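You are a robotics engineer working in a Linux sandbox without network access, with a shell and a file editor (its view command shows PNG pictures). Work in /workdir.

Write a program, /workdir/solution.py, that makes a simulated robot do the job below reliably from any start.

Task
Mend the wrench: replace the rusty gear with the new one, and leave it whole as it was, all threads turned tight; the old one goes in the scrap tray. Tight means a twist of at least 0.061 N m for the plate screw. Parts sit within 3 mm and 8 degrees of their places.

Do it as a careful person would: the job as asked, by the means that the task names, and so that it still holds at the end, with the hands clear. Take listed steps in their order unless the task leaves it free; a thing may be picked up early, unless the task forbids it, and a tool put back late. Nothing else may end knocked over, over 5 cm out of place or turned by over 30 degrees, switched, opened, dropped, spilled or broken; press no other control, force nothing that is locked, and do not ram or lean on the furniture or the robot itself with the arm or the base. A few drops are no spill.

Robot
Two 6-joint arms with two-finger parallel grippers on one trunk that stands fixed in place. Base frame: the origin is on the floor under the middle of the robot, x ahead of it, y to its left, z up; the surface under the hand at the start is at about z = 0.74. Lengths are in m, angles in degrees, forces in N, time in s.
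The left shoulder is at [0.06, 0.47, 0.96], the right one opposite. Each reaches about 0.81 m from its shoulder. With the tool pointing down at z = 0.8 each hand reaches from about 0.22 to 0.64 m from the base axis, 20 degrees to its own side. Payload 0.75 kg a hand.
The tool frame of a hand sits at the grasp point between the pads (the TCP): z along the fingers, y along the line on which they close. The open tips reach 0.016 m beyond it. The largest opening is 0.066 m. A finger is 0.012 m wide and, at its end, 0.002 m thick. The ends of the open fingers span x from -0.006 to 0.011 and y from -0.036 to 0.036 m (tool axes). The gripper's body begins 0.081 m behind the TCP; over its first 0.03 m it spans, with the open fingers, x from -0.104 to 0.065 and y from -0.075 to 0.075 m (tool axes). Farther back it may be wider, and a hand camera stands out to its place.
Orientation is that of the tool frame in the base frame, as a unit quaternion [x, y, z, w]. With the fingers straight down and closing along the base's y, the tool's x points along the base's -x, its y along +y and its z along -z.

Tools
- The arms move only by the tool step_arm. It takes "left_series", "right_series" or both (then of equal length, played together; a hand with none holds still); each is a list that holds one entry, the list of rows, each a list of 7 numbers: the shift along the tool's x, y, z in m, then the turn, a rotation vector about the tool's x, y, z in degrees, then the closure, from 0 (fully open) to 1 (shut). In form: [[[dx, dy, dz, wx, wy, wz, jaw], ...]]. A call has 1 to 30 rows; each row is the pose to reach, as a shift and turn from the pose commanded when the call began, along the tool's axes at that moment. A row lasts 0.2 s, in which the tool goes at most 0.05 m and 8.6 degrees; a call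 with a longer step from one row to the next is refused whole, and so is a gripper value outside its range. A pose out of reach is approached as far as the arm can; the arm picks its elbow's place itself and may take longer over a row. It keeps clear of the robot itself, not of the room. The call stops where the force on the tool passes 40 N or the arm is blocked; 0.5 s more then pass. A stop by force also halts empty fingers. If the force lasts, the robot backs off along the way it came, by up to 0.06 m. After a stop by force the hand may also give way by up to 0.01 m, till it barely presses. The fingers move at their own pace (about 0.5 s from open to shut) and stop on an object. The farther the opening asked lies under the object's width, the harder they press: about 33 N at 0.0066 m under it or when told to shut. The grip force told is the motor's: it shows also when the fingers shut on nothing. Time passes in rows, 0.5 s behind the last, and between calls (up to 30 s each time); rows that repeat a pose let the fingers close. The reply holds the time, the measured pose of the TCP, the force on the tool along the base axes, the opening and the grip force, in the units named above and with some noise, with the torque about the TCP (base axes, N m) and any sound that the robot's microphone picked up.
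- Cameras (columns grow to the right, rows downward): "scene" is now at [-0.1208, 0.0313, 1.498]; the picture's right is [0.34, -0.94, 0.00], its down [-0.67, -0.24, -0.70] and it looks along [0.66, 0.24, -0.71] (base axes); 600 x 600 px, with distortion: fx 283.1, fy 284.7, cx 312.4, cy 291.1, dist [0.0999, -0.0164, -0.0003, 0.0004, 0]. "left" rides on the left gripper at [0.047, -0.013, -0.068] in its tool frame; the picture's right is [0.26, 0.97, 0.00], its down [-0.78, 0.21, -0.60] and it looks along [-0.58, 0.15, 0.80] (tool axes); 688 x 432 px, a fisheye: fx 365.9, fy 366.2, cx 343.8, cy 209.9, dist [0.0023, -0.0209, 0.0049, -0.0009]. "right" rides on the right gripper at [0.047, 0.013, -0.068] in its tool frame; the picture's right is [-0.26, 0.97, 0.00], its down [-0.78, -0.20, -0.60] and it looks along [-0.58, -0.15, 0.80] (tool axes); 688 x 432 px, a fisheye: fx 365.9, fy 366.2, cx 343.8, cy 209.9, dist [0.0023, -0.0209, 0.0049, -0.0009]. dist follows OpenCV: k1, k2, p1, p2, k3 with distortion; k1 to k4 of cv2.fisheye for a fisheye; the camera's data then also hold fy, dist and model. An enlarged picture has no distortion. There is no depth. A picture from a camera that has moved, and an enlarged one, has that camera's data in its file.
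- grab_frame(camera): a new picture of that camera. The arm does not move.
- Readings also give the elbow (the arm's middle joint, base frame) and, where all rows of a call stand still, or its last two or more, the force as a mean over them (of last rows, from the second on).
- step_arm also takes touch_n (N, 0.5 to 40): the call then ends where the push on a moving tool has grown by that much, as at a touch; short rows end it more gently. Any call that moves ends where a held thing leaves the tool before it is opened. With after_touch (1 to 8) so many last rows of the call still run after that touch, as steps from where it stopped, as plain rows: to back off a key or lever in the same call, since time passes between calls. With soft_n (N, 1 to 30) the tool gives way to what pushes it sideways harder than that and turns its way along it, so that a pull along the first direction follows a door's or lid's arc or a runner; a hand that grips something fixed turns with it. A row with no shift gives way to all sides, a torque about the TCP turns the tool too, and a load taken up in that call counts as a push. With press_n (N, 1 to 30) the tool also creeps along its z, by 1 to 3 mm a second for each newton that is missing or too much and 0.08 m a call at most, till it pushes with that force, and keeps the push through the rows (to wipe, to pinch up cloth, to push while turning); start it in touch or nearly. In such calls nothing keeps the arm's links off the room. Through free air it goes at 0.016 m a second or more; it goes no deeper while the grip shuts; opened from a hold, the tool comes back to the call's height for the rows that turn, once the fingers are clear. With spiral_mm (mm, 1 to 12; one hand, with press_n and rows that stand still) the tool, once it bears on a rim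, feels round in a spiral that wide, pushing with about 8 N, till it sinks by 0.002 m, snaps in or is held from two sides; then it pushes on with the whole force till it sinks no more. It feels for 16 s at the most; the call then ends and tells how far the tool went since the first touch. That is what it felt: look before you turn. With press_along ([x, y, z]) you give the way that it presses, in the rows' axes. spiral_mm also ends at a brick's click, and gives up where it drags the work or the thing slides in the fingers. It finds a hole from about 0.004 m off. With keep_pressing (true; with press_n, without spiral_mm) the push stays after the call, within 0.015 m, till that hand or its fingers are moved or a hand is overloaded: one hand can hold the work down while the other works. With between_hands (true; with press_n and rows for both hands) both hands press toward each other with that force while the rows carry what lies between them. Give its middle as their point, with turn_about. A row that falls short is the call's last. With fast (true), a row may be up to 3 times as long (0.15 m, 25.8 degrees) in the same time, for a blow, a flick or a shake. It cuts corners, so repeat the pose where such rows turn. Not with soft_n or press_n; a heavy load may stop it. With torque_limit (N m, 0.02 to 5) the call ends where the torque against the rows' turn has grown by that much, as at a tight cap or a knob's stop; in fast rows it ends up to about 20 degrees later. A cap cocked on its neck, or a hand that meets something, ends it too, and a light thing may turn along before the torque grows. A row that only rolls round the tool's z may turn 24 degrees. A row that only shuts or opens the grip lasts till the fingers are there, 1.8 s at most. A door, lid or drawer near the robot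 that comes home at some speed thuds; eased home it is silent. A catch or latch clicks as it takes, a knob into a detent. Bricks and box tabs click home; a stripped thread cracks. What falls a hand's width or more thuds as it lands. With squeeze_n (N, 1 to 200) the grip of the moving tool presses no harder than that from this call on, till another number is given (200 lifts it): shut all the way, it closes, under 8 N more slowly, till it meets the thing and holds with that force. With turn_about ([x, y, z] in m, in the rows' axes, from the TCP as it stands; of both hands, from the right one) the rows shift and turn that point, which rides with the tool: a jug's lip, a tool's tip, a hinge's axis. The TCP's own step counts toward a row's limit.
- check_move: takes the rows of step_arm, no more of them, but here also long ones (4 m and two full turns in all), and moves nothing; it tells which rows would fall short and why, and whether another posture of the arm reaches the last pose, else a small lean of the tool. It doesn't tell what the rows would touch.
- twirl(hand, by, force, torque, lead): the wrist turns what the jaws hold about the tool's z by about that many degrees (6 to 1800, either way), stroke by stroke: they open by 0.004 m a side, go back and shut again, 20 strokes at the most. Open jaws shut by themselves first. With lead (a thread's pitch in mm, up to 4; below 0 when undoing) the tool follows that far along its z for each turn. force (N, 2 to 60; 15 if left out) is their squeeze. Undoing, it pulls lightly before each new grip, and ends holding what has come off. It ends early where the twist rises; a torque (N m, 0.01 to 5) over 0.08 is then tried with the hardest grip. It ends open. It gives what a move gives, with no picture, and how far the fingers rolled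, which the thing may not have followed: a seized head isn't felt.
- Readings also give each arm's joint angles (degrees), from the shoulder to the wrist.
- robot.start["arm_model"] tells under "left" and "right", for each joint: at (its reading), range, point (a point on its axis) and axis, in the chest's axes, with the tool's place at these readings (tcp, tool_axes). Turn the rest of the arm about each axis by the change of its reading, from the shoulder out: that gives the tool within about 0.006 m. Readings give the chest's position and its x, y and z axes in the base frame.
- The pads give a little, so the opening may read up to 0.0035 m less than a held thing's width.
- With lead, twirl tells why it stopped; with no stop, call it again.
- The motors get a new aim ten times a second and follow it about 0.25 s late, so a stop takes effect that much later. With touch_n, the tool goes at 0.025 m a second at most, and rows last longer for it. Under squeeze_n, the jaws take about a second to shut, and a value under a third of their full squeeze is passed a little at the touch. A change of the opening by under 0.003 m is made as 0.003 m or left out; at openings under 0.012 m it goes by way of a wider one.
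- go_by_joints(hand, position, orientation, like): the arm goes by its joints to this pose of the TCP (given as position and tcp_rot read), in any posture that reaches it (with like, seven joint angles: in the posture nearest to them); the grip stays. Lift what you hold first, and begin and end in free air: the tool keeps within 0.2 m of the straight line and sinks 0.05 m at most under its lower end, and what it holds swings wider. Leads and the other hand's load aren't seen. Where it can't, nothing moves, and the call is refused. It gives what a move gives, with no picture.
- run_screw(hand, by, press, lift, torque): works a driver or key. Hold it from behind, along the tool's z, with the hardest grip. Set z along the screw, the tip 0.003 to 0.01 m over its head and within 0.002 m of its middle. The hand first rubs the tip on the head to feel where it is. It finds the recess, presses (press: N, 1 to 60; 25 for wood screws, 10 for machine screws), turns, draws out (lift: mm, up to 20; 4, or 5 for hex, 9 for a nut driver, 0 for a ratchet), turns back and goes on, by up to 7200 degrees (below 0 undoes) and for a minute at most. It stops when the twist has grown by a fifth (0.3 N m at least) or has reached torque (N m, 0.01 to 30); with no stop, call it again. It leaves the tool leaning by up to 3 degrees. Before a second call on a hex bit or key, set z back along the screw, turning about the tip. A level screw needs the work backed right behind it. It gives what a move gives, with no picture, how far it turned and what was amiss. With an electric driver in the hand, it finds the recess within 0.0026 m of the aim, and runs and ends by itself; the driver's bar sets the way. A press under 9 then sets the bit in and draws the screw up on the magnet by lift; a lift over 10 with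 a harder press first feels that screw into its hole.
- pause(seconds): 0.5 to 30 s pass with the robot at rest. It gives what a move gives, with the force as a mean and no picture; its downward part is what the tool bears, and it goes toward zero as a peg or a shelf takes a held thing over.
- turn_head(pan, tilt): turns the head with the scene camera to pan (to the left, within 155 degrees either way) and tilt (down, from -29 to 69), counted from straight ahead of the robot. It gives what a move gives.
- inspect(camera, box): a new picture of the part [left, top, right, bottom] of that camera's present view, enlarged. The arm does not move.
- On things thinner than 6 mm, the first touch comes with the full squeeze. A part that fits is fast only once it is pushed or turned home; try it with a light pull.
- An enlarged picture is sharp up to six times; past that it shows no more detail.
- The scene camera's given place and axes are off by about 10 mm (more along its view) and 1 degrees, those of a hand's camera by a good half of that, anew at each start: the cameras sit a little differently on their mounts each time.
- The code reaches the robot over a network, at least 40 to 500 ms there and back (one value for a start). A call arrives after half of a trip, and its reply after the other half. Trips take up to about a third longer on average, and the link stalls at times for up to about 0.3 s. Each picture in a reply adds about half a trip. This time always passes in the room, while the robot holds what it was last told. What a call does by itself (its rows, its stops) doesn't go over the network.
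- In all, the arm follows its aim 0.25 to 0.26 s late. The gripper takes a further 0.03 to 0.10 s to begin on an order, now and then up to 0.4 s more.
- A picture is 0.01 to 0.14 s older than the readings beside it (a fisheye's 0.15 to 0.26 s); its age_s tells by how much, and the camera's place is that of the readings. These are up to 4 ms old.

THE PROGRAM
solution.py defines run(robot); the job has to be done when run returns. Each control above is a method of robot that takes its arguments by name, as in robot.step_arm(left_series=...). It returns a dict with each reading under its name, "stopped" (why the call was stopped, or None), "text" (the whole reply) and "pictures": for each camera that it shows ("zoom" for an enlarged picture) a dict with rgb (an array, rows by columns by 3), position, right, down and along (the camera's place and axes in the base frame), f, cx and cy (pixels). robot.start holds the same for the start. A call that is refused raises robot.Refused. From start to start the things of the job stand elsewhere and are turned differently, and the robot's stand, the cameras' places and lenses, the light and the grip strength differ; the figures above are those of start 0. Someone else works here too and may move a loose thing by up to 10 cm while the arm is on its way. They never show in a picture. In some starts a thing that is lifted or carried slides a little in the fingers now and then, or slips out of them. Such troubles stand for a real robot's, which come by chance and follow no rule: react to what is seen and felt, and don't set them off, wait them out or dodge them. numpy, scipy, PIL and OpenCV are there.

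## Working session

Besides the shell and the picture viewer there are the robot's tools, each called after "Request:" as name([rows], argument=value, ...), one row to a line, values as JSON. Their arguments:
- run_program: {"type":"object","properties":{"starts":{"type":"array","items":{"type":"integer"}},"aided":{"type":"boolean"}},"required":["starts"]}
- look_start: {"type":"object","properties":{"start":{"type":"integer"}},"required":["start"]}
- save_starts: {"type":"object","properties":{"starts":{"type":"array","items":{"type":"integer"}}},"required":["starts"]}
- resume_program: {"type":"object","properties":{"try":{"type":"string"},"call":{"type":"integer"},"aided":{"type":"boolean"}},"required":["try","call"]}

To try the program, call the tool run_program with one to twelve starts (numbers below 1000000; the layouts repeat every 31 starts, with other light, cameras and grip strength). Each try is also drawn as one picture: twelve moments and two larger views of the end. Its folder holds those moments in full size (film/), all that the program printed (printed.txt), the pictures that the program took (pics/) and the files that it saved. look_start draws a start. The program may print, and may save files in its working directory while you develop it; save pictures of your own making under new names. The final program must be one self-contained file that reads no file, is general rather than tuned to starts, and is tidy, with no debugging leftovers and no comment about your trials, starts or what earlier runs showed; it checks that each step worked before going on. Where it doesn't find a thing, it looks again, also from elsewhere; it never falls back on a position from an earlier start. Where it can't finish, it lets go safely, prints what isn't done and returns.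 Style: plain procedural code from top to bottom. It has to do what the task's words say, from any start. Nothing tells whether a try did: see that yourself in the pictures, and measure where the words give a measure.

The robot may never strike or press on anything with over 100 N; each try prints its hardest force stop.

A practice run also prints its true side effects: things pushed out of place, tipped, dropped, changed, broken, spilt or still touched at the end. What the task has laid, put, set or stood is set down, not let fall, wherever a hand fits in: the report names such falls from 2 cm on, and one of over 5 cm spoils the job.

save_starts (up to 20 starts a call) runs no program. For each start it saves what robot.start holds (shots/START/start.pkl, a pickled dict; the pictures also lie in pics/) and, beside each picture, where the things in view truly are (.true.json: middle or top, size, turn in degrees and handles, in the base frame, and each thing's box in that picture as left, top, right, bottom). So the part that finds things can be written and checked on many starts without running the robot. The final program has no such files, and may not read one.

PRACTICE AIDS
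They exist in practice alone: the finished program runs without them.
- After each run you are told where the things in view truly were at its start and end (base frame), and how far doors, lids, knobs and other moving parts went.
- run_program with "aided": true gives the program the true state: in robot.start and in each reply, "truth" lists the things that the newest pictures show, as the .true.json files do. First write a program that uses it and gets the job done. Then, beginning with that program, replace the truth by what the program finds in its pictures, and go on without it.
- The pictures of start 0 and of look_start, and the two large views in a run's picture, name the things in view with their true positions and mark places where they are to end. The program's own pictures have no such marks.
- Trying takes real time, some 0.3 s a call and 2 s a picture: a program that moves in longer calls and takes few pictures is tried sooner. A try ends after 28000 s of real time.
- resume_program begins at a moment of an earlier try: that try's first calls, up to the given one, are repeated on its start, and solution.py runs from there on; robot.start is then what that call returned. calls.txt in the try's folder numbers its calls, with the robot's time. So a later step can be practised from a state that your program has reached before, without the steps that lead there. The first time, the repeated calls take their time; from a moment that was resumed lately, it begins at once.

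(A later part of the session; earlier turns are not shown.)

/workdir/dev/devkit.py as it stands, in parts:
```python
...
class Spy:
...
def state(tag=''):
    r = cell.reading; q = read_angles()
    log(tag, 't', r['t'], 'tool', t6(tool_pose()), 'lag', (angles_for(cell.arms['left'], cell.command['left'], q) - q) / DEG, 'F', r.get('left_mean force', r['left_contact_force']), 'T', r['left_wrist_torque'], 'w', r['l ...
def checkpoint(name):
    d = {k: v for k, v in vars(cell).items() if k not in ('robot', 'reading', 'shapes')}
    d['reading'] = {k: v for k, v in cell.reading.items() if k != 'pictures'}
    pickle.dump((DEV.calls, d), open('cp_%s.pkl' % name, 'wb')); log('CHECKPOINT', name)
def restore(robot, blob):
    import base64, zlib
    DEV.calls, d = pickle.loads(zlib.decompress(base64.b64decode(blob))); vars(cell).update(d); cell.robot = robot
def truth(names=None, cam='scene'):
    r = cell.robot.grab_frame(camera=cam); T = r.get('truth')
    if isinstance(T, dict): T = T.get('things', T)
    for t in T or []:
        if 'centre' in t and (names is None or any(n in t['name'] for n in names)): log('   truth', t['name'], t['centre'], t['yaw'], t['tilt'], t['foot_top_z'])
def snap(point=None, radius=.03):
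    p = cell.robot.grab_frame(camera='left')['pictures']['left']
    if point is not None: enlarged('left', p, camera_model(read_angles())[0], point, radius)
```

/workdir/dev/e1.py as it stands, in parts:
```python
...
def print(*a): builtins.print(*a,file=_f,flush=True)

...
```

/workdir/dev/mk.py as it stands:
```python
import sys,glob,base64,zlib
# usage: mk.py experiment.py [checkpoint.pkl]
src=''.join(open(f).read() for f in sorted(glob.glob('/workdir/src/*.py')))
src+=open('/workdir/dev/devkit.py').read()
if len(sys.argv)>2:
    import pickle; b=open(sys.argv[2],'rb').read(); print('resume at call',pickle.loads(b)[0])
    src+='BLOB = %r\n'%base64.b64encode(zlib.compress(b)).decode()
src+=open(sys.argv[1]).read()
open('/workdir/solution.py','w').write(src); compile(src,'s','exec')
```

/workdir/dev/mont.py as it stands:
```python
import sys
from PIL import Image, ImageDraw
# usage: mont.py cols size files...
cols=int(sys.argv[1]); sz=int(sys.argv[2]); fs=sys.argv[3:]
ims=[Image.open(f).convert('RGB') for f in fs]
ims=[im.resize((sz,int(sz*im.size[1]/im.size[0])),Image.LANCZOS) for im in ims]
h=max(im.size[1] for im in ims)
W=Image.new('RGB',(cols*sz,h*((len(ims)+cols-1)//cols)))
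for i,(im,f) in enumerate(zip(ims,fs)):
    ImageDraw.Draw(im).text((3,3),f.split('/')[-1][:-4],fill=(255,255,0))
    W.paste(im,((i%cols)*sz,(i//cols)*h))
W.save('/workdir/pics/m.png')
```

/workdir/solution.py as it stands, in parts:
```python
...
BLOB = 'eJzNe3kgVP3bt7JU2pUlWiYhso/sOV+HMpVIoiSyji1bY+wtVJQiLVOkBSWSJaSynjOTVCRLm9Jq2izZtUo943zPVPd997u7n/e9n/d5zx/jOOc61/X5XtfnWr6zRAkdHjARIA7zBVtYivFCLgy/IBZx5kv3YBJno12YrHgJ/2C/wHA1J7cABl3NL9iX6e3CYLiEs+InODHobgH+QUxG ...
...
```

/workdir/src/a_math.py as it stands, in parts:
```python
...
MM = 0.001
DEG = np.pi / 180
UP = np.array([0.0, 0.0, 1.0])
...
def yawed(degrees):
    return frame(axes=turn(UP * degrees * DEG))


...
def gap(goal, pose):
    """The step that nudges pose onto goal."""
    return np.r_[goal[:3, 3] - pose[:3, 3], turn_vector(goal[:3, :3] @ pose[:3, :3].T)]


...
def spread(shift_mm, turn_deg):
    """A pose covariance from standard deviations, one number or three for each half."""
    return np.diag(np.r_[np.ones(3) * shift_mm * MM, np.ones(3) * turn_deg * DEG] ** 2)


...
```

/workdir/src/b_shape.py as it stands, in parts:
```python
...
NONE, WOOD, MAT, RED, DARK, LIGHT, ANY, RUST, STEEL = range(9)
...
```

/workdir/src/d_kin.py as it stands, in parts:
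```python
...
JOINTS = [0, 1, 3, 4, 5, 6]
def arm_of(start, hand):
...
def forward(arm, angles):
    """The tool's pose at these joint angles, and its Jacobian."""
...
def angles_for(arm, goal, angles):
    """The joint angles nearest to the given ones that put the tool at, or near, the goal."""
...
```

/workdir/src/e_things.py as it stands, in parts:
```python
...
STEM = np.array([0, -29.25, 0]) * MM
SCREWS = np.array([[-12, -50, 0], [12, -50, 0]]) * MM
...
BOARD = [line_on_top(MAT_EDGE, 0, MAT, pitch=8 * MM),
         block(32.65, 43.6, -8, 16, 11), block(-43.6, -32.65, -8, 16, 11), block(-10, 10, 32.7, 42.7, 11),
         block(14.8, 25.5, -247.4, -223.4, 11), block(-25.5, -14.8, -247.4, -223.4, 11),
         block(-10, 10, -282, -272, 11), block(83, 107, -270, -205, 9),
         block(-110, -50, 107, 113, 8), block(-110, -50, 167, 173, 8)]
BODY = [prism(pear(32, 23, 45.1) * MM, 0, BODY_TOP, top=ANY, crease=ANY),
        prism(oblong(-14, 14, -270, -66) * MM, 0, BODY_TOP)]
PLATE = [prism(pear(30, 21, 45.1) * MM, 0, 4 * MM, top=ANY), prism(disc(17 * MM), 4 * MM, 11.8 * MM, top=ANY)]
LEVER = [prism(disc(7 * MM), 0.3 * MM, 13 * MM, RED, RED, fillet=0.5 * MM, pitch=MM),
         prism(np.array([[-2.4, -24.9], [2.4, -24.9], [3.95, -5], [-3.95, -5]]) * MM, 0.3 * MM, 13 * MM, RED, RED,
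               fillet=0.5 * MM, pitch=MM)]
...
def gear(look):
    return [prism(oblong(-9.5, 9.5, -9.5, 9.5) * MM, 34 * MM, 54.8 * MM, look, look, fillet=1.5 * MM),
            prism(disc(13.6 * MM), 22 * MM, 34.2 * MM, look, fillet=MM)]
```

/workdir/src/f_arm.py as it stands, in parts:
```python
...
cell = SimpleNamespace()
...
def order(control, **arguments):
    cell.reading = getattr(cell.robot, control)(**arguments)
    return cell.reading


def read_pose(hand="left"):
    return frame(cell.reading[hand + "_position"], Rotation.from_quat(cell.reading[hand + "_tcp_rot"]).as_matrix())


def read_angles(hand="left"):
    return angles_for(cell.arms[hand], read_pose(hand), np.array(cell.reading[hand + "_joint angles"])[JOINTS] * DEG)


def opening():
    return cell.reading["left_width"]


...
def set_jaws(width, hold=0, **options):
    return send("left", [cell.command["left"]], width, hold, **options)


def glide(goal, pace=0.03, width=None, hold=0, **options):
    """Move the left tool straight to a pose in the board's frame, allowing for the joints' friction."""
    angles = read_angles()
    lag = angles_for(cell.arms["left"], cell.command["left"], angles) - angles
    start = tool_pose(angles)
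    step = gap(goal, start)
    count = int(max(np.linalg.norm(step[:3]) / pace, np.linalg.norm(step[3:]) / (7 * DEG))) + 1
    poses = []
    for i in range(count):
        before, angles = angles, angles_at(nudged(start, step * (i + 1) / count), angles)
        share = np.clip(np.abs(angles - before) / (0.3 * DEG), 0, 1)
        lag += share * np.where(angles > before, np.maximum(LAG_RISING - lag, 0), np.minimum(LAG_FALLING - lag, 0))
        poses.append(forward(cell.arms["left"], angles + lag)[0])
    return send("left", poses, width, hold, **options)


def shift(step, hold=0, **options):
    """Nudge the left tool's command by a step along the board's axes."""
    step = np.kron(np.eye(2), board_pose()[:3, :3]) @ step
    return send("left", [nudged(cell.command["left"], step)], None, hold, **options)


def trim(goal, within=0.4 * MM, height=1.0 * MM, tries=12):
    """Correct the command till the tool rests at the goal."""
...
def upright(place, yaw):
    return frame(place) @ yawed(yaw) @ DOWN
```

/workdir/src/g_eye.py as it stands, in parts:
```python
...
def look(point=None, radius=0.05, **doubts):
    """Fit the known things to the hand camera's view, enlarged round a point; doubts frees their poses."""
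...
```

View /workdir/pics/m.png

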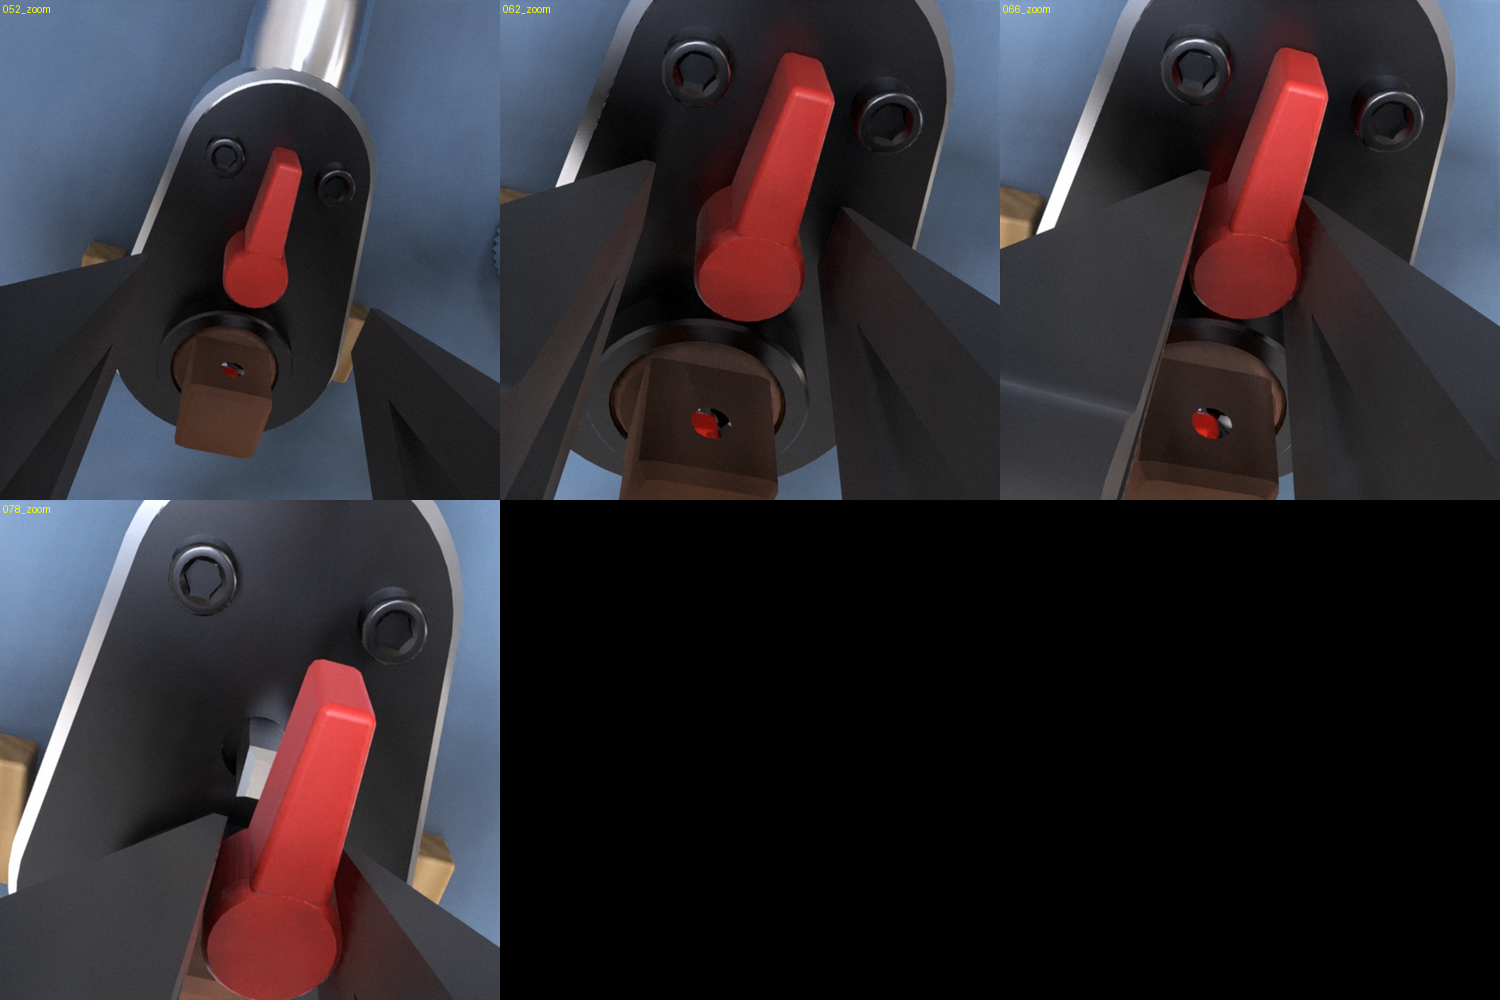

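```bash
cd /workdir && cat > dev/x3.py <<'EOF'
def run(robot):
    restore(Spy(robot), BLOB)
    cell.shapes = {"board": BOARD, "body": BODY, "plate": PLATE, "lever": LEVER, "rusty": gear(RUST)}
    glide(upright(STEM+[0,0,.10],90)); state()
    glide(upright([0,.10,.10],0)); state()
    glide(upright([0,.10,.03],0)); state()
    for i in range(8):
        shift(np.r_[0,0,-.003,0,0,0],hold=2); state('down')
        if cell.reading['left_mean force'][2]>5: break
    set_jaws(.03); state('open')
    glide(upright([0,.10,.10],0)); state()
    del cell.poses['lever']
    for yaw in (0,-70,90):
        glide(upright(STEM+[0,0,.08],yaw),width=.05); state()
        look(STEM+[0,0,.035],.03, plate=spread(1,1), body=spread([1,1,0],[0,0,.3]), rusty=spread(1,2))
    at=lambda z: upright(SCREWS[0]+[0,.001,z*MM],90)
    for z in (66,58,52):
        glide(at(z),pace=.004,width=.02); state('down')
    trim(at(49.5),.7*MM,.7*MM,5); state('trim')
    snap(SCREWS[0]+[0,0,.035])
    checkpoint('screw')
    for i in range(2):
        order('twirl',hand='left',by=-120,force=30,lead=-0.8); state('twirl')
        snap(SCREWS[0]+[0,0,.035]); truth(['screw'],'left')
    checkpoint('tw')
EOF
python3 dev/mk.py dev/x3.py runs/009_start3/cp_pull.pkl; tail -2 runs/009_start3/calls.txt
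```

```text
resume at call 64
63 82.9 s inspect
64 83.6 s grab_frame
```

Request:
resume_program(try="009_start3", call=64, aided=true)

```text
start 3: the program ran to its end; ended at 197 s after 38 calls; force stops 0; side effects: none; picture: runs/010_start3/film.png
truly, at the start (base frame, m): gear middle [0.324, 0.042, 0.779], turned 132.0 degrees; ratchet cover plate middle [0.415, 0.07, 0.786], turned -90.0 degrees; plate screw middle [0.403, 0.038, 0.78], turned -90.0 degrees; plate screw middle [0.427, 0.038, 0.78], turned -90.0 degrees; red reversing lever middle [0.415, 0.05, 0.791], turned -90.0 degrees; rusty gear middle [0.415, 0.088, 0.785], turned -90.0 degrees; scrap tray top [0.49, 0.303, 0.756], turned -90.0 degrees; wrench body middle [0.415, -0.031, 0.766], turned -90.0 degrees; blue work board middle [0.45, 0.018, 0.767], turned -90.0 degrees; yellow t-handle hex key middle [0.47, -0.277, 0.811], turned -90.0 degrees; scrap tray middle [0.49, 0.303, 0.766], turned -90.0 degrees; wrench leaflet middle [0.747, -0.021, 0.873], turned -84.0 degrees
truly, at the end (base frame, m): ratchet pawl middle [0.415, 0.058, 0.776], turned -90.0 degrees; gear middle [0.324, 0.042, 0.779], turned 132.0 degrees; ratchet cover plate middle [0.416, 0.069, 0.786], turned -90.0 degrees; plate screw middle [0.404, 0.037, 0.78], turned -90.0 degrees; plate screw middle [0.428, 0.037, 0.78], turned -88.0 degrees; red reversing lever middle [0.405, 0.188, 0.758], turned -180.0 degrees; rusty gear middle [0.416, 0.088, 0.785], turned -90.0 degrees; scrap tray top [0.49, 0.303, 0.756], turned -90.0 degrees; wrench body middle [0.416, -0.032, 0.766], turned -90.0 degrees; blue work board middle [0.45, 0.018, 0.767], turned -90.0 degrees; scrap tray middle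 [0.49, 0.303, 0.766], turned -90.0 degrees; yellow t-handle hex key middle [0.47, -0.277, 0.811], turned -90.0 degrees; wrench leaflet middle [0.747, -0.021, 0.873], turned -84.0 degrees
```

```bash
cd /workdir; R=$(ls -d runs/* | tail -1); cat $R/log.txt; python3 dev/mont.py 3 500 $(ls $R/pics/*zoom.png | tail -6)
```

```text
[65]  t 84.8 tool [  2.27 -28.42 102.15  -0.3   -0.17  90.22] lag [ 0.35 -1.6  -0.19  0.35 -0.14  0.04] F [0.9, 0.5, -5.2] T [-0.11, -0.05, -0.08] w 0.0126 29.5
[66]  t 88.3 tool [  0.73  98.58 102.17  -0.5   -0.48   0.28] lag [-0.41 -1.25  0.71  0.29 -0.37 -0.73] F [7.6, -7.0, -1.3] T [0.07, 0.09, 0.08] w 0.0126 30.2
[67]  t 89.8 tool [  0.74 100.71  29.95  -0.18  -0.1   -0.12] lag [-0.25  0.27  0.7   0.1  -0.58 -0.38] F [0.4, -0.8, 2.4] T [0.06, 0.01, 0.01] w 0.0126 30.5
[68] down t 91.2 tool [  1.37 100.03  27.13  -0.4   -0.33  -0.22] lag [-0.26  0.34  0.63  0.05 -0.25 -0.25] F [0.83, -1.51, 3.12] T [0.04, 0.07, 0.08] w 0.0126 30.4
[69] down t 92.7 tool [  0.77 100.44  23.59  -0.28  -0.34  -0.22] lag [-0.3   0.35  0.48  0.18 -0.19 -0.37] F [0.68, -1.3, 2.91] T [0.1, 0.07, 0.1] w 0.0126 29.6
[70] down t 94.2 tool [  0.78 100.64  20.57  -0.17  -0.11  -0.33] lag [-0.26  0.25  0.68  0.1  -0.54 -0.17] F [-0.51, -0.64, 3.12] T [0.06, 0.02, 0.06] w 0.0126 30.2
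[71] down t 95.7 tool [  1.   100.56  17.44  -0.27  -0.23  -0.32] lag [-0.25  0.29  0.58  0.08 -0.32 -0.14] F [-0.38, -0.93, 2.99] T [0.05, 0.11, 0.08] w 0.0126 30.3
[72] down t 97.1 tool [  1.31 100.28  15.22  -0.27  -0.35  -0.31] lag [-0.29  0.38  0.6   0.17 -0.34 -0.24] F [-0.16, -0.96, 3.84] T [0.09, 0.07, 0.11] w 0.0126 29.5
[73] down t 98.6 tool [  1.42 100.18  15.22  -0.38  -0.35  -0.31] lag [-0.25  0.78  0.57  0.05 -0.64 -0.11] F [-2.32, 1.15, 9.32] T [0.12, 0.12, 0.12] w 0.0126 30.4
[74] open t 100.7 tool [ 1.52 99.38 15.23 -0.5  -0.35 -0.2 ] lag [-0.28  0.73  0.67 -0.07 -0.62 -0.18] F [-0.5, -0.39, 0.45] T [-0.01, 0.01, 0.05] w 0.0297 0.0
[75]  t 102.3 tool [  2.32  99.49 103.27  -0.39  -0.48   0.05] lag [ 0.12 -1.3  -0.16 -0.08  0.03  0.48] F [0.0, -1.2, -4.7] T [-0.08, -0.02, -0.06] w 0.0297 0.0
[76]  t 104.2 tool [ -1.1  -28.54  79.65   0.18  -0.29  -0.05] lag [ 0.21  0.52 -1.02  0.34  0.44  0.26] F [-8.9, 10.1, 1.2] T [-0.09, -0.02, -0.07] w 0.0495 0.0
[78] look cam [-0.11  0.14 -0.21 -0.02 -0.02 -0.04] {'board': '144/158', 'body': '90/102', 'plate': '127/135', 'rusty': '51/53'}
[78]      body at [-0.59  0.67  0.    0.    0.    0.12] sd [0.14 0.25 0.   0.   0.   0.15] surprise 1.0
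[78]      plate at [-0.43  0.6  27.67 -0.15 -0.19  0.07] sd [0.25 0.26 0.36 0.59 0.58 0.44] surprise 0.8
[78]      rusty at [-0.3   0.42  5.86 -0.28 -0.56 -0.11] sd [0.68 0.59 0.63 0.76 0.89 1.35] surprise 0.6
[79]  t 108.8 tool [ -0.45 -31.19  79.05   0.04   0.3  -70.12] lag [-0.2  -0.07 -0.09  0.42 -0.18 -0.48] F [-6.2, 7.3, 1.0] T [-0.06, 0.04, 0.11] w 0.0495 0.2
[81] look cam [0.47 0.02 0.09 0.03 0.03 0.01] {'board': '124/134', 'body': '64/70', 'plate': '219/230', 'rusty': '57/61'}
[81]      body at [-0.54  0.45  0.    0.    0.    0.05] sd [0.26 0.32 0.   0.   0.   0.18] surprise 0.7
[81]      plate at [-0.54  0.48 27.85 -0.13 -0.09  0.21] sd [0.26 0.24 0.41 0.21 0.45 0.15] surprise 0.8
[81]      rusty at [-0.09  0.45  6.25 -0.13 -0.9   0.56] sd [0.7  0.49 0.68 0.55 0.91 0.54] surprise 0.7
[82]  t 116.0 tool [  1.83 -29.38  76.92  -0.04  -0.06  90.13] lag [-0.15 -1.93  1.17  0.34 -0.61  0.41] F [8.4, -9.6, -2.5] T [0.02, 0.02, -0.1] w 0.0495 0.0
[84] look cam [ 0.22 -0.21 -0.04  0.04 -0.01  0.  ] {'board': '202/216', 'body': '124/128', 'plate': '142/157', 'rusty': '46/54'}
[84]      body at [-0.54  0.52  0.    0.    0.    0.17] sd [0.1  0.19 0.   0.   0.   0.13] surprise 0.9
[84]      plate at [-0.54  0.52 27.96 -0.25 -0.07  0.26] sd [0.11 0.23 0.24 0.59 0.4  0.24] surprise 0.8
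[84]      rusty at [-0.41  0.15  6.1   0.22 -0.12  0.28] sd [0.4  0.81 0.58 1.13 0.63 1.31] surprise 0.5
[85] down t 119.8 tool [ -8.74 -49.86  65.82  -0.25  -0.19  90.45] lag [ 0.51 -0.32  0.62  0.57 -0.79  0.08] F [-8.7, 10.9, 0.1] T [-0.05, -0.1, -0.14] w 0.0195 0.1
[86] down t 121.3 tool [-12.18 -51.52  59.3   -0.5    0.06  89.99] lag [ 0.33 -0.11  1.04  0.57 -0.62 -0.51] F [1.6, -2.1, 2.7] T [0.06, 0.11, 0.07] w 0.0195 0.1
[87] down t 122.5 tool [-13.73 -51.07  49.36  -0.25   0.18  89.53] lag [-0.25  0.05  0.8   0.43 -0.21 -0.22] F [0.3, -1.7, 3.5] T [0.11, 0.01, 0.04] w 0.0195 0.1
[92] trim t 127.9 tool [-12.56 -47.07  47.81   0.64  -0.2   90.17] lag [ 0.09 -0.72  0.71  0.73 -0.75 -0.17] F [-5.4, 7.8, 2.4] T [-0.12, -0.12, -0.03] w 0.0198 0.3
[94] CHECKPOINT screw
[95] twirl STOP the grip shut on nothing ['fingers rolled: 0.0', 'strokes: 1', 'stopped: the grip shut on nothing']
[95] twirl t 191.0 tool [ -7.14 -52.48  55.97  -0.14   1.45 123.77] lag [  0.59  -0.93   2.75  -0.47  -1.42 -32.9 ] F [0.55, -0.43, 1.12] T [0.03, 0.06, -0.01] w 0.0 22.8
[98]    truth plate screw [0.404, 0.037, 0.78] -90.0 0 [0.772, 0.789]
[98]    truth plate screw [0.428, 0.037, 0.78] -88.0 0 [0.772, 0.789]
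[99] twirl STOP the jaws are shut, and hold nothing ['fingers rolled: 0.0', 'strokes: 0', 'stopped: the jaws are shut, and hold nothing']
[99] twirl t 194.9 tool [ -7.14 -52.48  55.97  -0.14   1.45 123.77] lag [  0.59  -0.93   2.75  -0.47  -1.42 -32.9 ] F [0.49, -0.26, 1.07] T [0.06, 0.1, -0.02] w 0.0 22.4
[102]    truth plate screw [0.404, 0.037, 0.78] -90.0 0 [0.772, 0.789]
[102]    truth plate screw [0.428, 0.037, 0.78] -88.0 0 [0.772, 0.789]
[102] CHECKPOINT tw
```

View /workdir/pics/m.png

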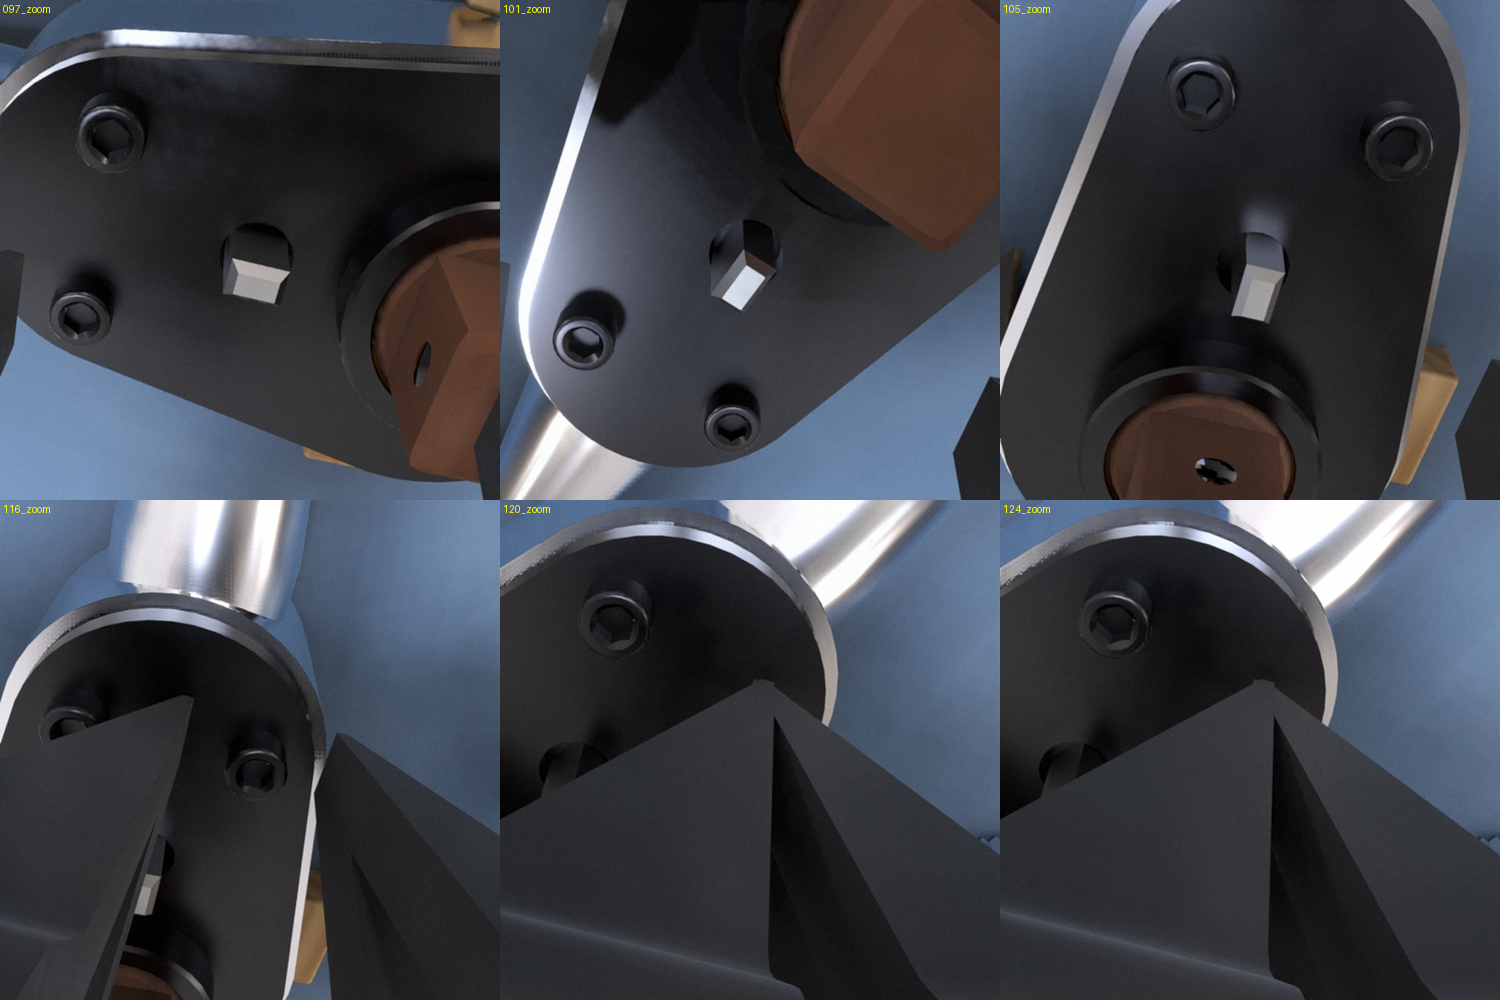

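```bash
cd /workdir/dev && cat > t10.py <<'EOF'
from model0 import *
np.set_printoptions(precision=2, suppress=True, linewidth=200)
st=pickle.load(open('/workdir/shots/0/start.pkl','rb')); arm=arm_of(st,'left')
m,ID,rad,tan=pickle.load(open('/workdir/runs/007_start0/id.pkl','rb'))
p0=np.array([.415,.04,.86]); A=np.array([rad,tan,UP])
for tag,k,qc,r in ID:
    if tag in sys.argv[1:]:
        q=np.array(r['left_joint angles'])[JOINTS]
        print(tag,k,(A@(r['left_position']-p0)*1000).round(1),(qc-ID[0][2]).round(2)[[0,1,2,4]],(q-ID[0][2]).round(1)[[0,1,2,4]],(A@r['left_mean force']).round(1))
EOF
python3 t10.py z rad
```

```text
rad 0 [ 0.8  2.7 -4.4] [0. 0. 0. 0.] [-0.2  1.1 -1.3  0.9] [7.7 0.2 0.1]
rad 1 [ 0.8  2.7 -4.4] [ 0.    0.03 -0.05  0.02] [-0.2  1.1 -1.3  0.9] [7.6 0.2 0.2]
rad 2 [ 0.8  2.7 -4.4] [ 0.    0.06 -0.11  0.05] [-0.2  1.1 -1.3  0.9] [7.4 0.3 0.2]
rad 3 [ 0.2  2.7 -4.4] [ 0.    0.08 -0.16  0.07] [-0.2  1.1 -1.3  1.1] [-5.   0.5 -1.1]
rad 4 [ 0.2  2.7 -4.4] [ 0.    0.11 -0.21  0.1 ] [-0.2  1.1 -1.3  1.1] [-5.1  0.3 -0.8]
rad 5 [ 0.2  2.7 -4.4] [ 0.    0.14 -0.26  0.12] [-0.2  1.1 -1.3  1.1] [-5.1  0.1 -0.8]
rad 6 [-0.4  2.8 -3.9] [ 0.    0.17 -0.32  0.15] [-0.2  1.1 -1.3  1.2] [-10.5   0.   -1.5]
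rad 7 [-0.4  2.8 -3.9] [ 0.    0.2  -0.37  0.17] [-0.2  1.1 -1.3  1.2] [-12.3   0.5  -1.3]
rad 8 [ 0.6  2.8 -2.7] [ 0.    0.22 -0.42  0.2 ] [-0.2  1.1 -1.5  1.2] [-13.6   0.2  -0.7]
rad 9 [ 0.6  2.8 -2.7] [ 0.    0.25 -0.48  0.22] [-0.2  1.1 -1.5  1.2] [-14.2   0.4  -0.9]
rad 10 [ 0.6  2.8 -2.7] [ 0.    0.28 -0.53  0.25] [-0.2  1.1 -1.5  1.2] [-14.2   0.3  -1. ]
rad 11 [ 0.8  2.8 -2.3] [ 0.    0.31 -0.58  0.27] [-0.2  1.1 -1.6  1.4] [-14.    0.2  -0.9]
rad 12 [ 0.8  2.8 -2.3] [ 0.    0.34 -0.64  0.3 ] [-0.2  1.1 -1.6  1.4] [-13.7   0.   -0.9]
rad 13 [ 0.8  2.8 -2.3] [ 0.    0.36 -0.69  0.33] [-0.2  1.1 -1.7  1.4] [-8.8  0.5 -0.3]
rad 14 [ 0.8  2.8 -2.3] [ 0.    0.39 -0.74  0.35] [-0.2  1.1 -1.6  1.4] [-13.3   0.   -0.8]
rad 15 [ 0.8  2.8 -2.3] [ 0.    0.42 -0.8   0.38] [-0.2  1.1 -1.6  1.4] [-13.6   0.3  -0.8]
rad 16 [ 1.9  2.9 -0.1] [ 0.    0.45 -0.85  0.4 ] [-0.2  1.1 -2.1  1.6] [-16.4   0.3  -0.2]
rad 17 [ 1.9  2.9 -0.1] [ 0.    0.48 -0.9   0.43] [-0.2  1.1 -2.1  1.6] [-16.4   0.1  -0.5]
rad 18 [ 1.9  2.9 -0.1] [ 0.    0.51 -0.96  0.45] [-0.2  1.1 -2.1  1.6] [-16.5   0.2  -0.3]
rad 19 [ 1.9  2.9 -0.1] [ 0.    0.53 -1.01  0.48] [-0.2  1.1 -2.1  1.6] [-16.5  -0.   -0.3]
rad 20 [ 1.9  2.9 -0.1] [ 0.    0.56 -1.06  0.5 ] [-0.2  1.1 -2.1  1.6] [-16.6   0.2  -0.2]
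rad 19 [ 1.9  2.9 -0.1] [ 0.    0.53 -1.01  0.48] [-0.2  1.1 -2.1  1.6] [-16.2  -0.1  -0.3]
rad 18 [ 1.9  2.9 -0.1] [ 0.    0.51 -0.96  0.45] [-0.2  1.1 -2.1  1.6] [-15.9  -0.   -0.3]
rad 17 [ 1.9  2.9 -0.1] [ 0.    0.48 -0.9   0.43] [-0.2  1.1 -2.1  1.6] [-16.2   0.1  -0.3]
rad 16 [ 1.9  2.9 -0.1] [ 0.    0.45 -0.85  0.4 ] [-0.2  1.1 -2.1  1.6] [-16.5   0.1  -0.6]
rad 15 [ 2.   2.9 -0.1] [ 0.    0.42 -0.8   0.38] [-0.2  1.1 -2.1  1.6] [-4.9  0.   1. ]
rad 14 [ 2.   2.9 -0.1] [ 0.    0.39 -0.74  0.35] [-0.2  1.1 -2.1  1.6] [-4.6  0.5  0.8]
rad 13 [ 2.   2.9 -0.1] [ 0.    0.36 -0.69  0.33] [-0.2  1.1 -2.1  1.6] [-4.5  0.2  0.8]
rad 12 [ 2.   2.9 -0.1] [ 0.    0.34 -0.64  0.3 ] [-0.2  1.1 -2.1  1.6] [-4.6  0.2  0.9]
rad 11 [ 2.   2.9 -0.1] [ 0.    0.31 -0.58  0.27] [-0.2  1.2 -2.1  1.6] [-4.5  0.2  1.2]
rad 10 [ 2.   2.9 -0.1] [ 0.    0.28 -0.53  0.25] [-0.2  1.2 -2.1  1.6] [-4.7  0.2  1. ]
rad 9 [ 3.2  2.9 -0.9] [ 0.    0.25 -0.48  0.22] [-0.2  1.2 -2.   1.1] [6.3 0.4 2. ]
rad 8 [ 3.2  2.9 -0.9] [ 0.    0.22 -0.42  0.2 ] [-0.2  1.2 -2.   1.1] [7.8 0.1 1.6]
rad 7 [ 3.2  2.9 -0.9] [ 0.    0.2  -0.37  0.17] [-0.2  1.2 -2.   1.1] [7.8 0.4 1.8]
rad 6 [ 3.2  2.9 -0.9] [ 0.    0.17 -0.32  0.15] [-0.2  1.2 -2.   1.1] [7.4 0.4 1.6]
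rad 5 [ 3.2  2.9 -0.9] [ 0.    0.14 -0.26  0.12] [-0.2  1.2 -2.   1.1] [7.6 0.1 1.7]
rad 4 [ 3.2  2.9 -0.9] [ 0.    0.11 -0.21  0.1 ] [-0.2  1.2 -2.   1.1] [7.4 0.4 1.7]
rad 3 [ 2.4  2.9 -2.6] [ 0.    0.08 -0.16  0.07] [-0.2  1.2 -1.7  0.9] [9.5 0.4 1.1]
rad 2 [ 0.9  2.8 -5.6] [ 0.    0.06 -0.11  0.05] [-0.2  1.2 -1.1  0.7] [12.6  0.6  0.1]
rad 1 [ 0.9  2.8 -5.6] [ 0.    0.03 -0.05  0.02] [-0.2  1.2 -1.1  0.7] [12.5  0.2  0.1]
rad 0 [ 0.9  2.8 -5.6] [0. 0. 0. 0.] [-0.2  1.2 -1.1  0.7] [12.3  0.5  0.1]
z 0 [ 0.9  2.8 -5.6] [0. 0. 0. 0.] [-0.2  1.2 -1.1  0.7] [12.5  0.5 -0.1]
z 1 [ 0.9  2.8 -5.6] [-0.    0.02  0.03 -0.04] [-0.2  1.2 -1.1  0.7] [12.6  0.1  0.1]
z 2 [ 0.9  2.8 -5.6] [-0.    0.03  0.06 -0.09] [-0.2  1.2 -1.1  0.7] [6.5 0.3 0.1]
z 3 [ 0.3  3.  -7.4] [-0.    0.05  0.08 -0.13] [-0.2  1.2 -0.8  0.4] [13.   0.3  0. ]
z 4 [ 0.2  2.9 -7.4] [-0.    0.06  0.11 -0.18] [-0.2  1.2 -0.8  0.4] [ 8.7  0.4 -0.4]
z 5 [ 0.2  2.9 -7.4] [-0.    0.08  0.14 -0.22] [-0.2  1.2 -0.8  0.4] [ 8.4  0.3 -0.3]
z 6 [ 0.8  3.  -7.4] [-0.    0.1   0.17 -0.26] [-0.2  1.2 -0.8  0.3] [10.3  0.4  0.3]
z 7 [ 0.8  3.  -7.4] [-0.    0.11  0.19 -0.31] [-0.2  1.2 -0.8  0.3] [10.3  0.5  0.5]
z 8 [ 0.8  3.  -7.4] [-0.    0.13  0.22 -0.35] [-0.2  1.2 -0.8  0.3] [5.3 0.3 0.2]
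z 9 [ 0.8  3.  -7.4] [-0.    0.15  0.25 -0.4 ] [-0.2  1.2 -0.8  0.3] [4.8 0.4 0.4]
z 10 [ 0.8  3.  -7.4] [-0.    0.16  0.28 -0.44] [-0.2  1.2 -0.8  0.3] [4.8 0.  0.4]
z 11 [ 0.8  3.  -7.4] [-0.    0.18  0.3  -0.48] [-0.2  1.2 -0.8  0.3] [4.9 0.4 0.4]
z 12 [ 0.8  3.  -7.4] [-0.    0.19  0.33 -0.53] [-0.2  1.2 -0.8  0.3] [5.  0.4 0.5]
z 13 [ 1.2  2.7 -7.2] [-0.    0.21  0.36 -0.57] [-0.2  1.2 -0.8  0.1] [ 5.7 -0.   0.5]
z 14 [ 1.2  2.7 -7.2] [-0.    0.23  0.39 -0.61] [-0.2  1.2 -0.8  0.1] [5.6 0.  0.7]
z 15 [ 1.2  2.7 -7.2] [-0.    0.24  0.41 -0.66] [-0.2  1.2 -0.8  0.1] [5.6 0.5 0.7]
z 16 [ 1.2  2.7 -7.2] [-0.    0.26  0.44 -0.7 ] [-0.2  1.2 -0.8  0.1] [5.5 0.1 0.6]
z 17 [ 1.2  2.7 -7.2] [-0.    0.28  0.47 -0.74] [-0.2  1.2 -0.8  0.1] [5.8 0.1 0.4]
z 18 [ 1.4  2.9 -8. ] [-0.    0.3   0.49 -0.79] [-0.2  1.2 -0.7 -0.1] [9.5 0.4 0.7]
z 19 [ 0.9  2.9 -8. ] [-0.    0.31  0.52 -0.83] [-0.2  1.2 -0.6 -0. ] [-3.9  0.5 -0.7]
z 20 [ 1.2  2.9 -8. ] [-0.    0.33  0.54 -0.87] [-0.2  1.2 -0.7 -0.1] [ 1.2 -0.   0.6]
z 19 [ 1.2  2.9 -8. ] [-0.    0.31  0.52 -0.83] [-0.2  1.2 -0.7 -0.1] [1.9 0.3 0.8]
z 18 [ 1.2  2.9 -8. ] [-0.    0.3   0.49 -0.79] [-0.2  1.2 -0.7 -0.1] [1.6 0.  0.7]
z 17 [ 1.1  2.9 -8. ] [-0.    0.28  0.47 -0.74] [-0.2  1.2 -0.7 -0.1] [-2.9  0.4 -0.3]
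z 16 [ 1.1  2.9 -8. ] [-0.    0.26  0.44 -0.7 ] [-0.2  1.2 -0.7 -0.1] [-3.3  0.2 -0.4]
z 15 [ 1.1  2.9 -8. ] [-0.    0.24  0.41 -0.66] [-0.2  1.2 -0.7 -0.1] [-3.2  0.2 -0.4]
z 14 [ 0.7  2.8 -8. ] [-0.    0.23  0.39 -0.61] [-0.2  1.2 -0.6  0.1] [-3.7  0.4 -0.8]
z 13 [ 0.7  2.8 -8. ] [-0.    0.21  0.36 -0.57] [-0.2  1.2 -0.6  0.1] [-4.   0.3 -0.7]
z 12 [ 0.7  2.8 -8.2] [-0.    0.19  0.33 -0.53] [-0.2  1.2 -0.7  0.1] [ 1.1  0.3 -1. ]
z 11 [ 0.7  2.8 -8.2] [-0.    0.18  0.3  -0.48] [-0.2  1.2 -0.7  0.1] [ 1.3  0.5 -0.9]
z 10 [ 0.7  2.8 -8.2] [-0.    0.16  0.28 -0.44] [-0.2  1.2 -0.7  0.1] [ 1.   0.2 -0.7]
z 9 [ 0.7  2.8 -8.2] [-0.    0.15  0.25 -0.4 ] [-0.2  1.2 -0.7  0.1] [ 1.1  0.3 -1.1]
z 8 [ 0.2  2.8 -8.2] [-0.    0.13  0.22 -0.35] [-0.2  1.2 -0.7  0.2] [ 3.9  0.1 -1. ]
z 7 [ 0.2  2.8 -8.2] [-0.    0.11  0.19 -0.31] [-0.2  1.2 -0.7  0.2] [ 5.4  0.4 -0.7]
z 6 [ 0.2  2.8 -8.2] [-0.    0.1   0.17 -0.26] [-0.2  1.2 -0.7  0.2] [ 5.4  0.1 -0.6]
z 5 [ 0.2  2.8 -8.2] [-0.    0.08  0.14 -0.22] [-0.2  1.2 -0.7  0.2] [ 5.4  0.3 -0.6]
z 4 [ 0.1  2.8 -8.2] [-0.    0.06  0.11 -0.18] [-0.2  1.2 -0.7  0.3] [ 5.   0.2 -1.2]
z 3 [ 0.1  2.8 -8.2] [-0.    0.05  0.08 -0.13] [-0.2  1.2 -0.7  0.3] [ 5.   0.2 -1.4]
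z 2 [ 0.1  2.8 -8.2] [-0.    0.03  0.06 -0.09] [-0.2  1.2 -0.7  0.3] [ 5.   0.5 -1.2]
z 1 [-0.4  2.7 -8. ] [-0.    0.02  0.03 -0.04] [-0.2  1.2 -0.7  0.4] [ 5.6  0.2 -1.5]
z 0 [-0.4  2.7 -8. ] [0. 0. 0. 0.] [-0.2  1.2 -0.7  0.4] [ 5.3  0.2 -1.6]
```

```bash
cd /workdir && python3 - <<'EOF'
s=open('src/f_arm.py').read()
s=s.replace('''def read_angles(hand="left"):
    return angles_for(cell.arms[hand], read_pose(hand), np.array(cell.reading[hand + "_joint angles"])[JOINTS] * DEG)
''','''def read_angles(hand="left"):
    """The joint readings, their rounding mended with the reading of the tool's pose."""
    angles = np.array(cell.reading[hand + "_joint angles"])[JOINTS] * DEG
    pose, jacobian = forward(cell.arms[hand], angles)
    weighted = jacobian.T * np.repeat([100, 1], 3)
    return angles + np.linalg.solve(weighted @ jacobian + np.eye(6), weighted @ gap(read_pose(hand), pose))
''')
s=s.replace('''def glide(''','''def roll(degrees, width, pace=23.5, hold=0, **options):
    """Set the jaws, then roll the left wrist; a positive roll tightens a screw."""
    cell.jaw["left"] = 1 - width / 0.066
    turns = np.r_[np.linspace(0, degrees, int(abs(degrees) / pace) + 2), [degrees] * hold]
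    order("step_arm", left_series=[[[0, 0, 0, 0, 0, float(t), cell.jaw["left"]] for t in turns]], **options)
    cell.command["left"] = read_pose() if cell.reading["stopped"] else cell.command["left"] @ yawed(degrees)


def glide(''')
open('src/f_arm.py','w').write(s)
s=open('dev/devkit.py').read()
s=s.replace("cell.robot = robot\n","cell.robot = robot; cell.shapes = dict(SHAPES)\n")
open('dev/devkit.py','w').write(s)
open('src/e_things.py','a').write('''

SHAPES = {"board": BOARD, "body": BODY, "plate": PLATE, "lever": LEVER, "rusty": gear(RUST)}
''')
EOF
cat > dev/x4.py <<'EOF'
def run(robot):
    restore(Spy(robot), BLOB)
    state()
    shift(np.r_[0,-.002,.003,0,0,0]); state()
    set_jaws(0,hold=2); state('shut')
    snap(SCREWS[0]+[0,0,.035])
    roll(90,.015,hold=2); state('back')
    set_jaws(0,hold=2); state('shut')
    snap(SCREWS[0]+[0,0,.035])
    for d in (.5,.5,.5,.5,.5,.5,1,1,2,3,10,20,70):
        roll(-d,0,hold=2); state('undo %.1f'%d)
    snap(SCREWS[0]+[0,0,.035]); truth(['screw'],'left')
    for i in range(3):
        roll(320,.015,hold=2); state('back')
        roll(-320,0,hold=2); state('undo')
        snap(SCREWS[0]+[0,0,.035]); truth(['screw'],'left')
    checkpoint('tw')
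EOF
python3 dev/mk.py dev/x4.py runs/010_start3/cp_screw.pkl
```

```text
resume at call 94
```

Request:
resume_program(try="010_start3", call=94, aided=true)

```text
start 3: the program ran to its end; ended at 194 s after 39 calls; force stops 0; side effects: mend screw is still touched; picture: runs/011_start3/film.png
truly, at the start (base frame, m): gear middle [0.324, 0.042, 0.779], turned 132.0 degrees; ratchet cover plate middle [0.415, 0.07, 0.786], turned -90.0 degrees; plate screw middle [0.403, 0.038, 0.78], turned -90.0 degrees; plate screw middle [0.427, 0.038, 0.78], turned -90.0 degrees; red reversing lever middle [0.415, 0.05, 0.791], turned -90.0 degrees; rusty gear middle [0.415, 0.088, 0.785], turned -90.0 degrees; scrap tray top [0.49, 0.303, 0.756], turned -90.0 degrees; wrench body middle [0.415, -0.031, 0.766], turned -90.0 degrees; blue work board middle [0.45, 0.018, 0.767], turned -90.0 degrees; yellow t-handle hex key middle [0.47, -0.277, 0.811], turned -90.0 degrees; scrap tray middle [0.49, 0.303, 0.766], turned -90.0 degrees; wrench leaflet middle [0.747, -0.021, 0.873], turned -84.0 degrees
truly, at the end (base frame, m): gear middle [0.324, 0.042, 0.779], turned 132.0 degrees; ratchet cover plate middle [0.414, 0.071, 0.786], turned -90.0 degrees; plate screw middle [0.402, 0.039, 0.783], turned -159.0 degrees; plate screw middle [0.426, 0.039, 0.78], turned -90.0 degrees; red reversing lever middle [0.405, 0.188, 0.758], turned -180.0 degrees; rusty gear middle [0.414, 0.089, 0.785], turned -90.0 degrees; scrap tray top [0.49, 0.303, 0.756], turned -90.0 degrees; wrench body middle [0.415, -0.03, 0.766], turned -90.0 degrees; blue work board middle [0.45, 0.018, 0.767], turned -90.0 degrees; scrap tray middle [0.49, 0.303, 0.766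], turned -90.0 degrees; yellow t-handle hex key middle [0.47, -0.277, 0.811], turned -90.0 degrees; wrench leaflet middle [0.747, -0.021, 0.873], turned -84.0 degrees
```

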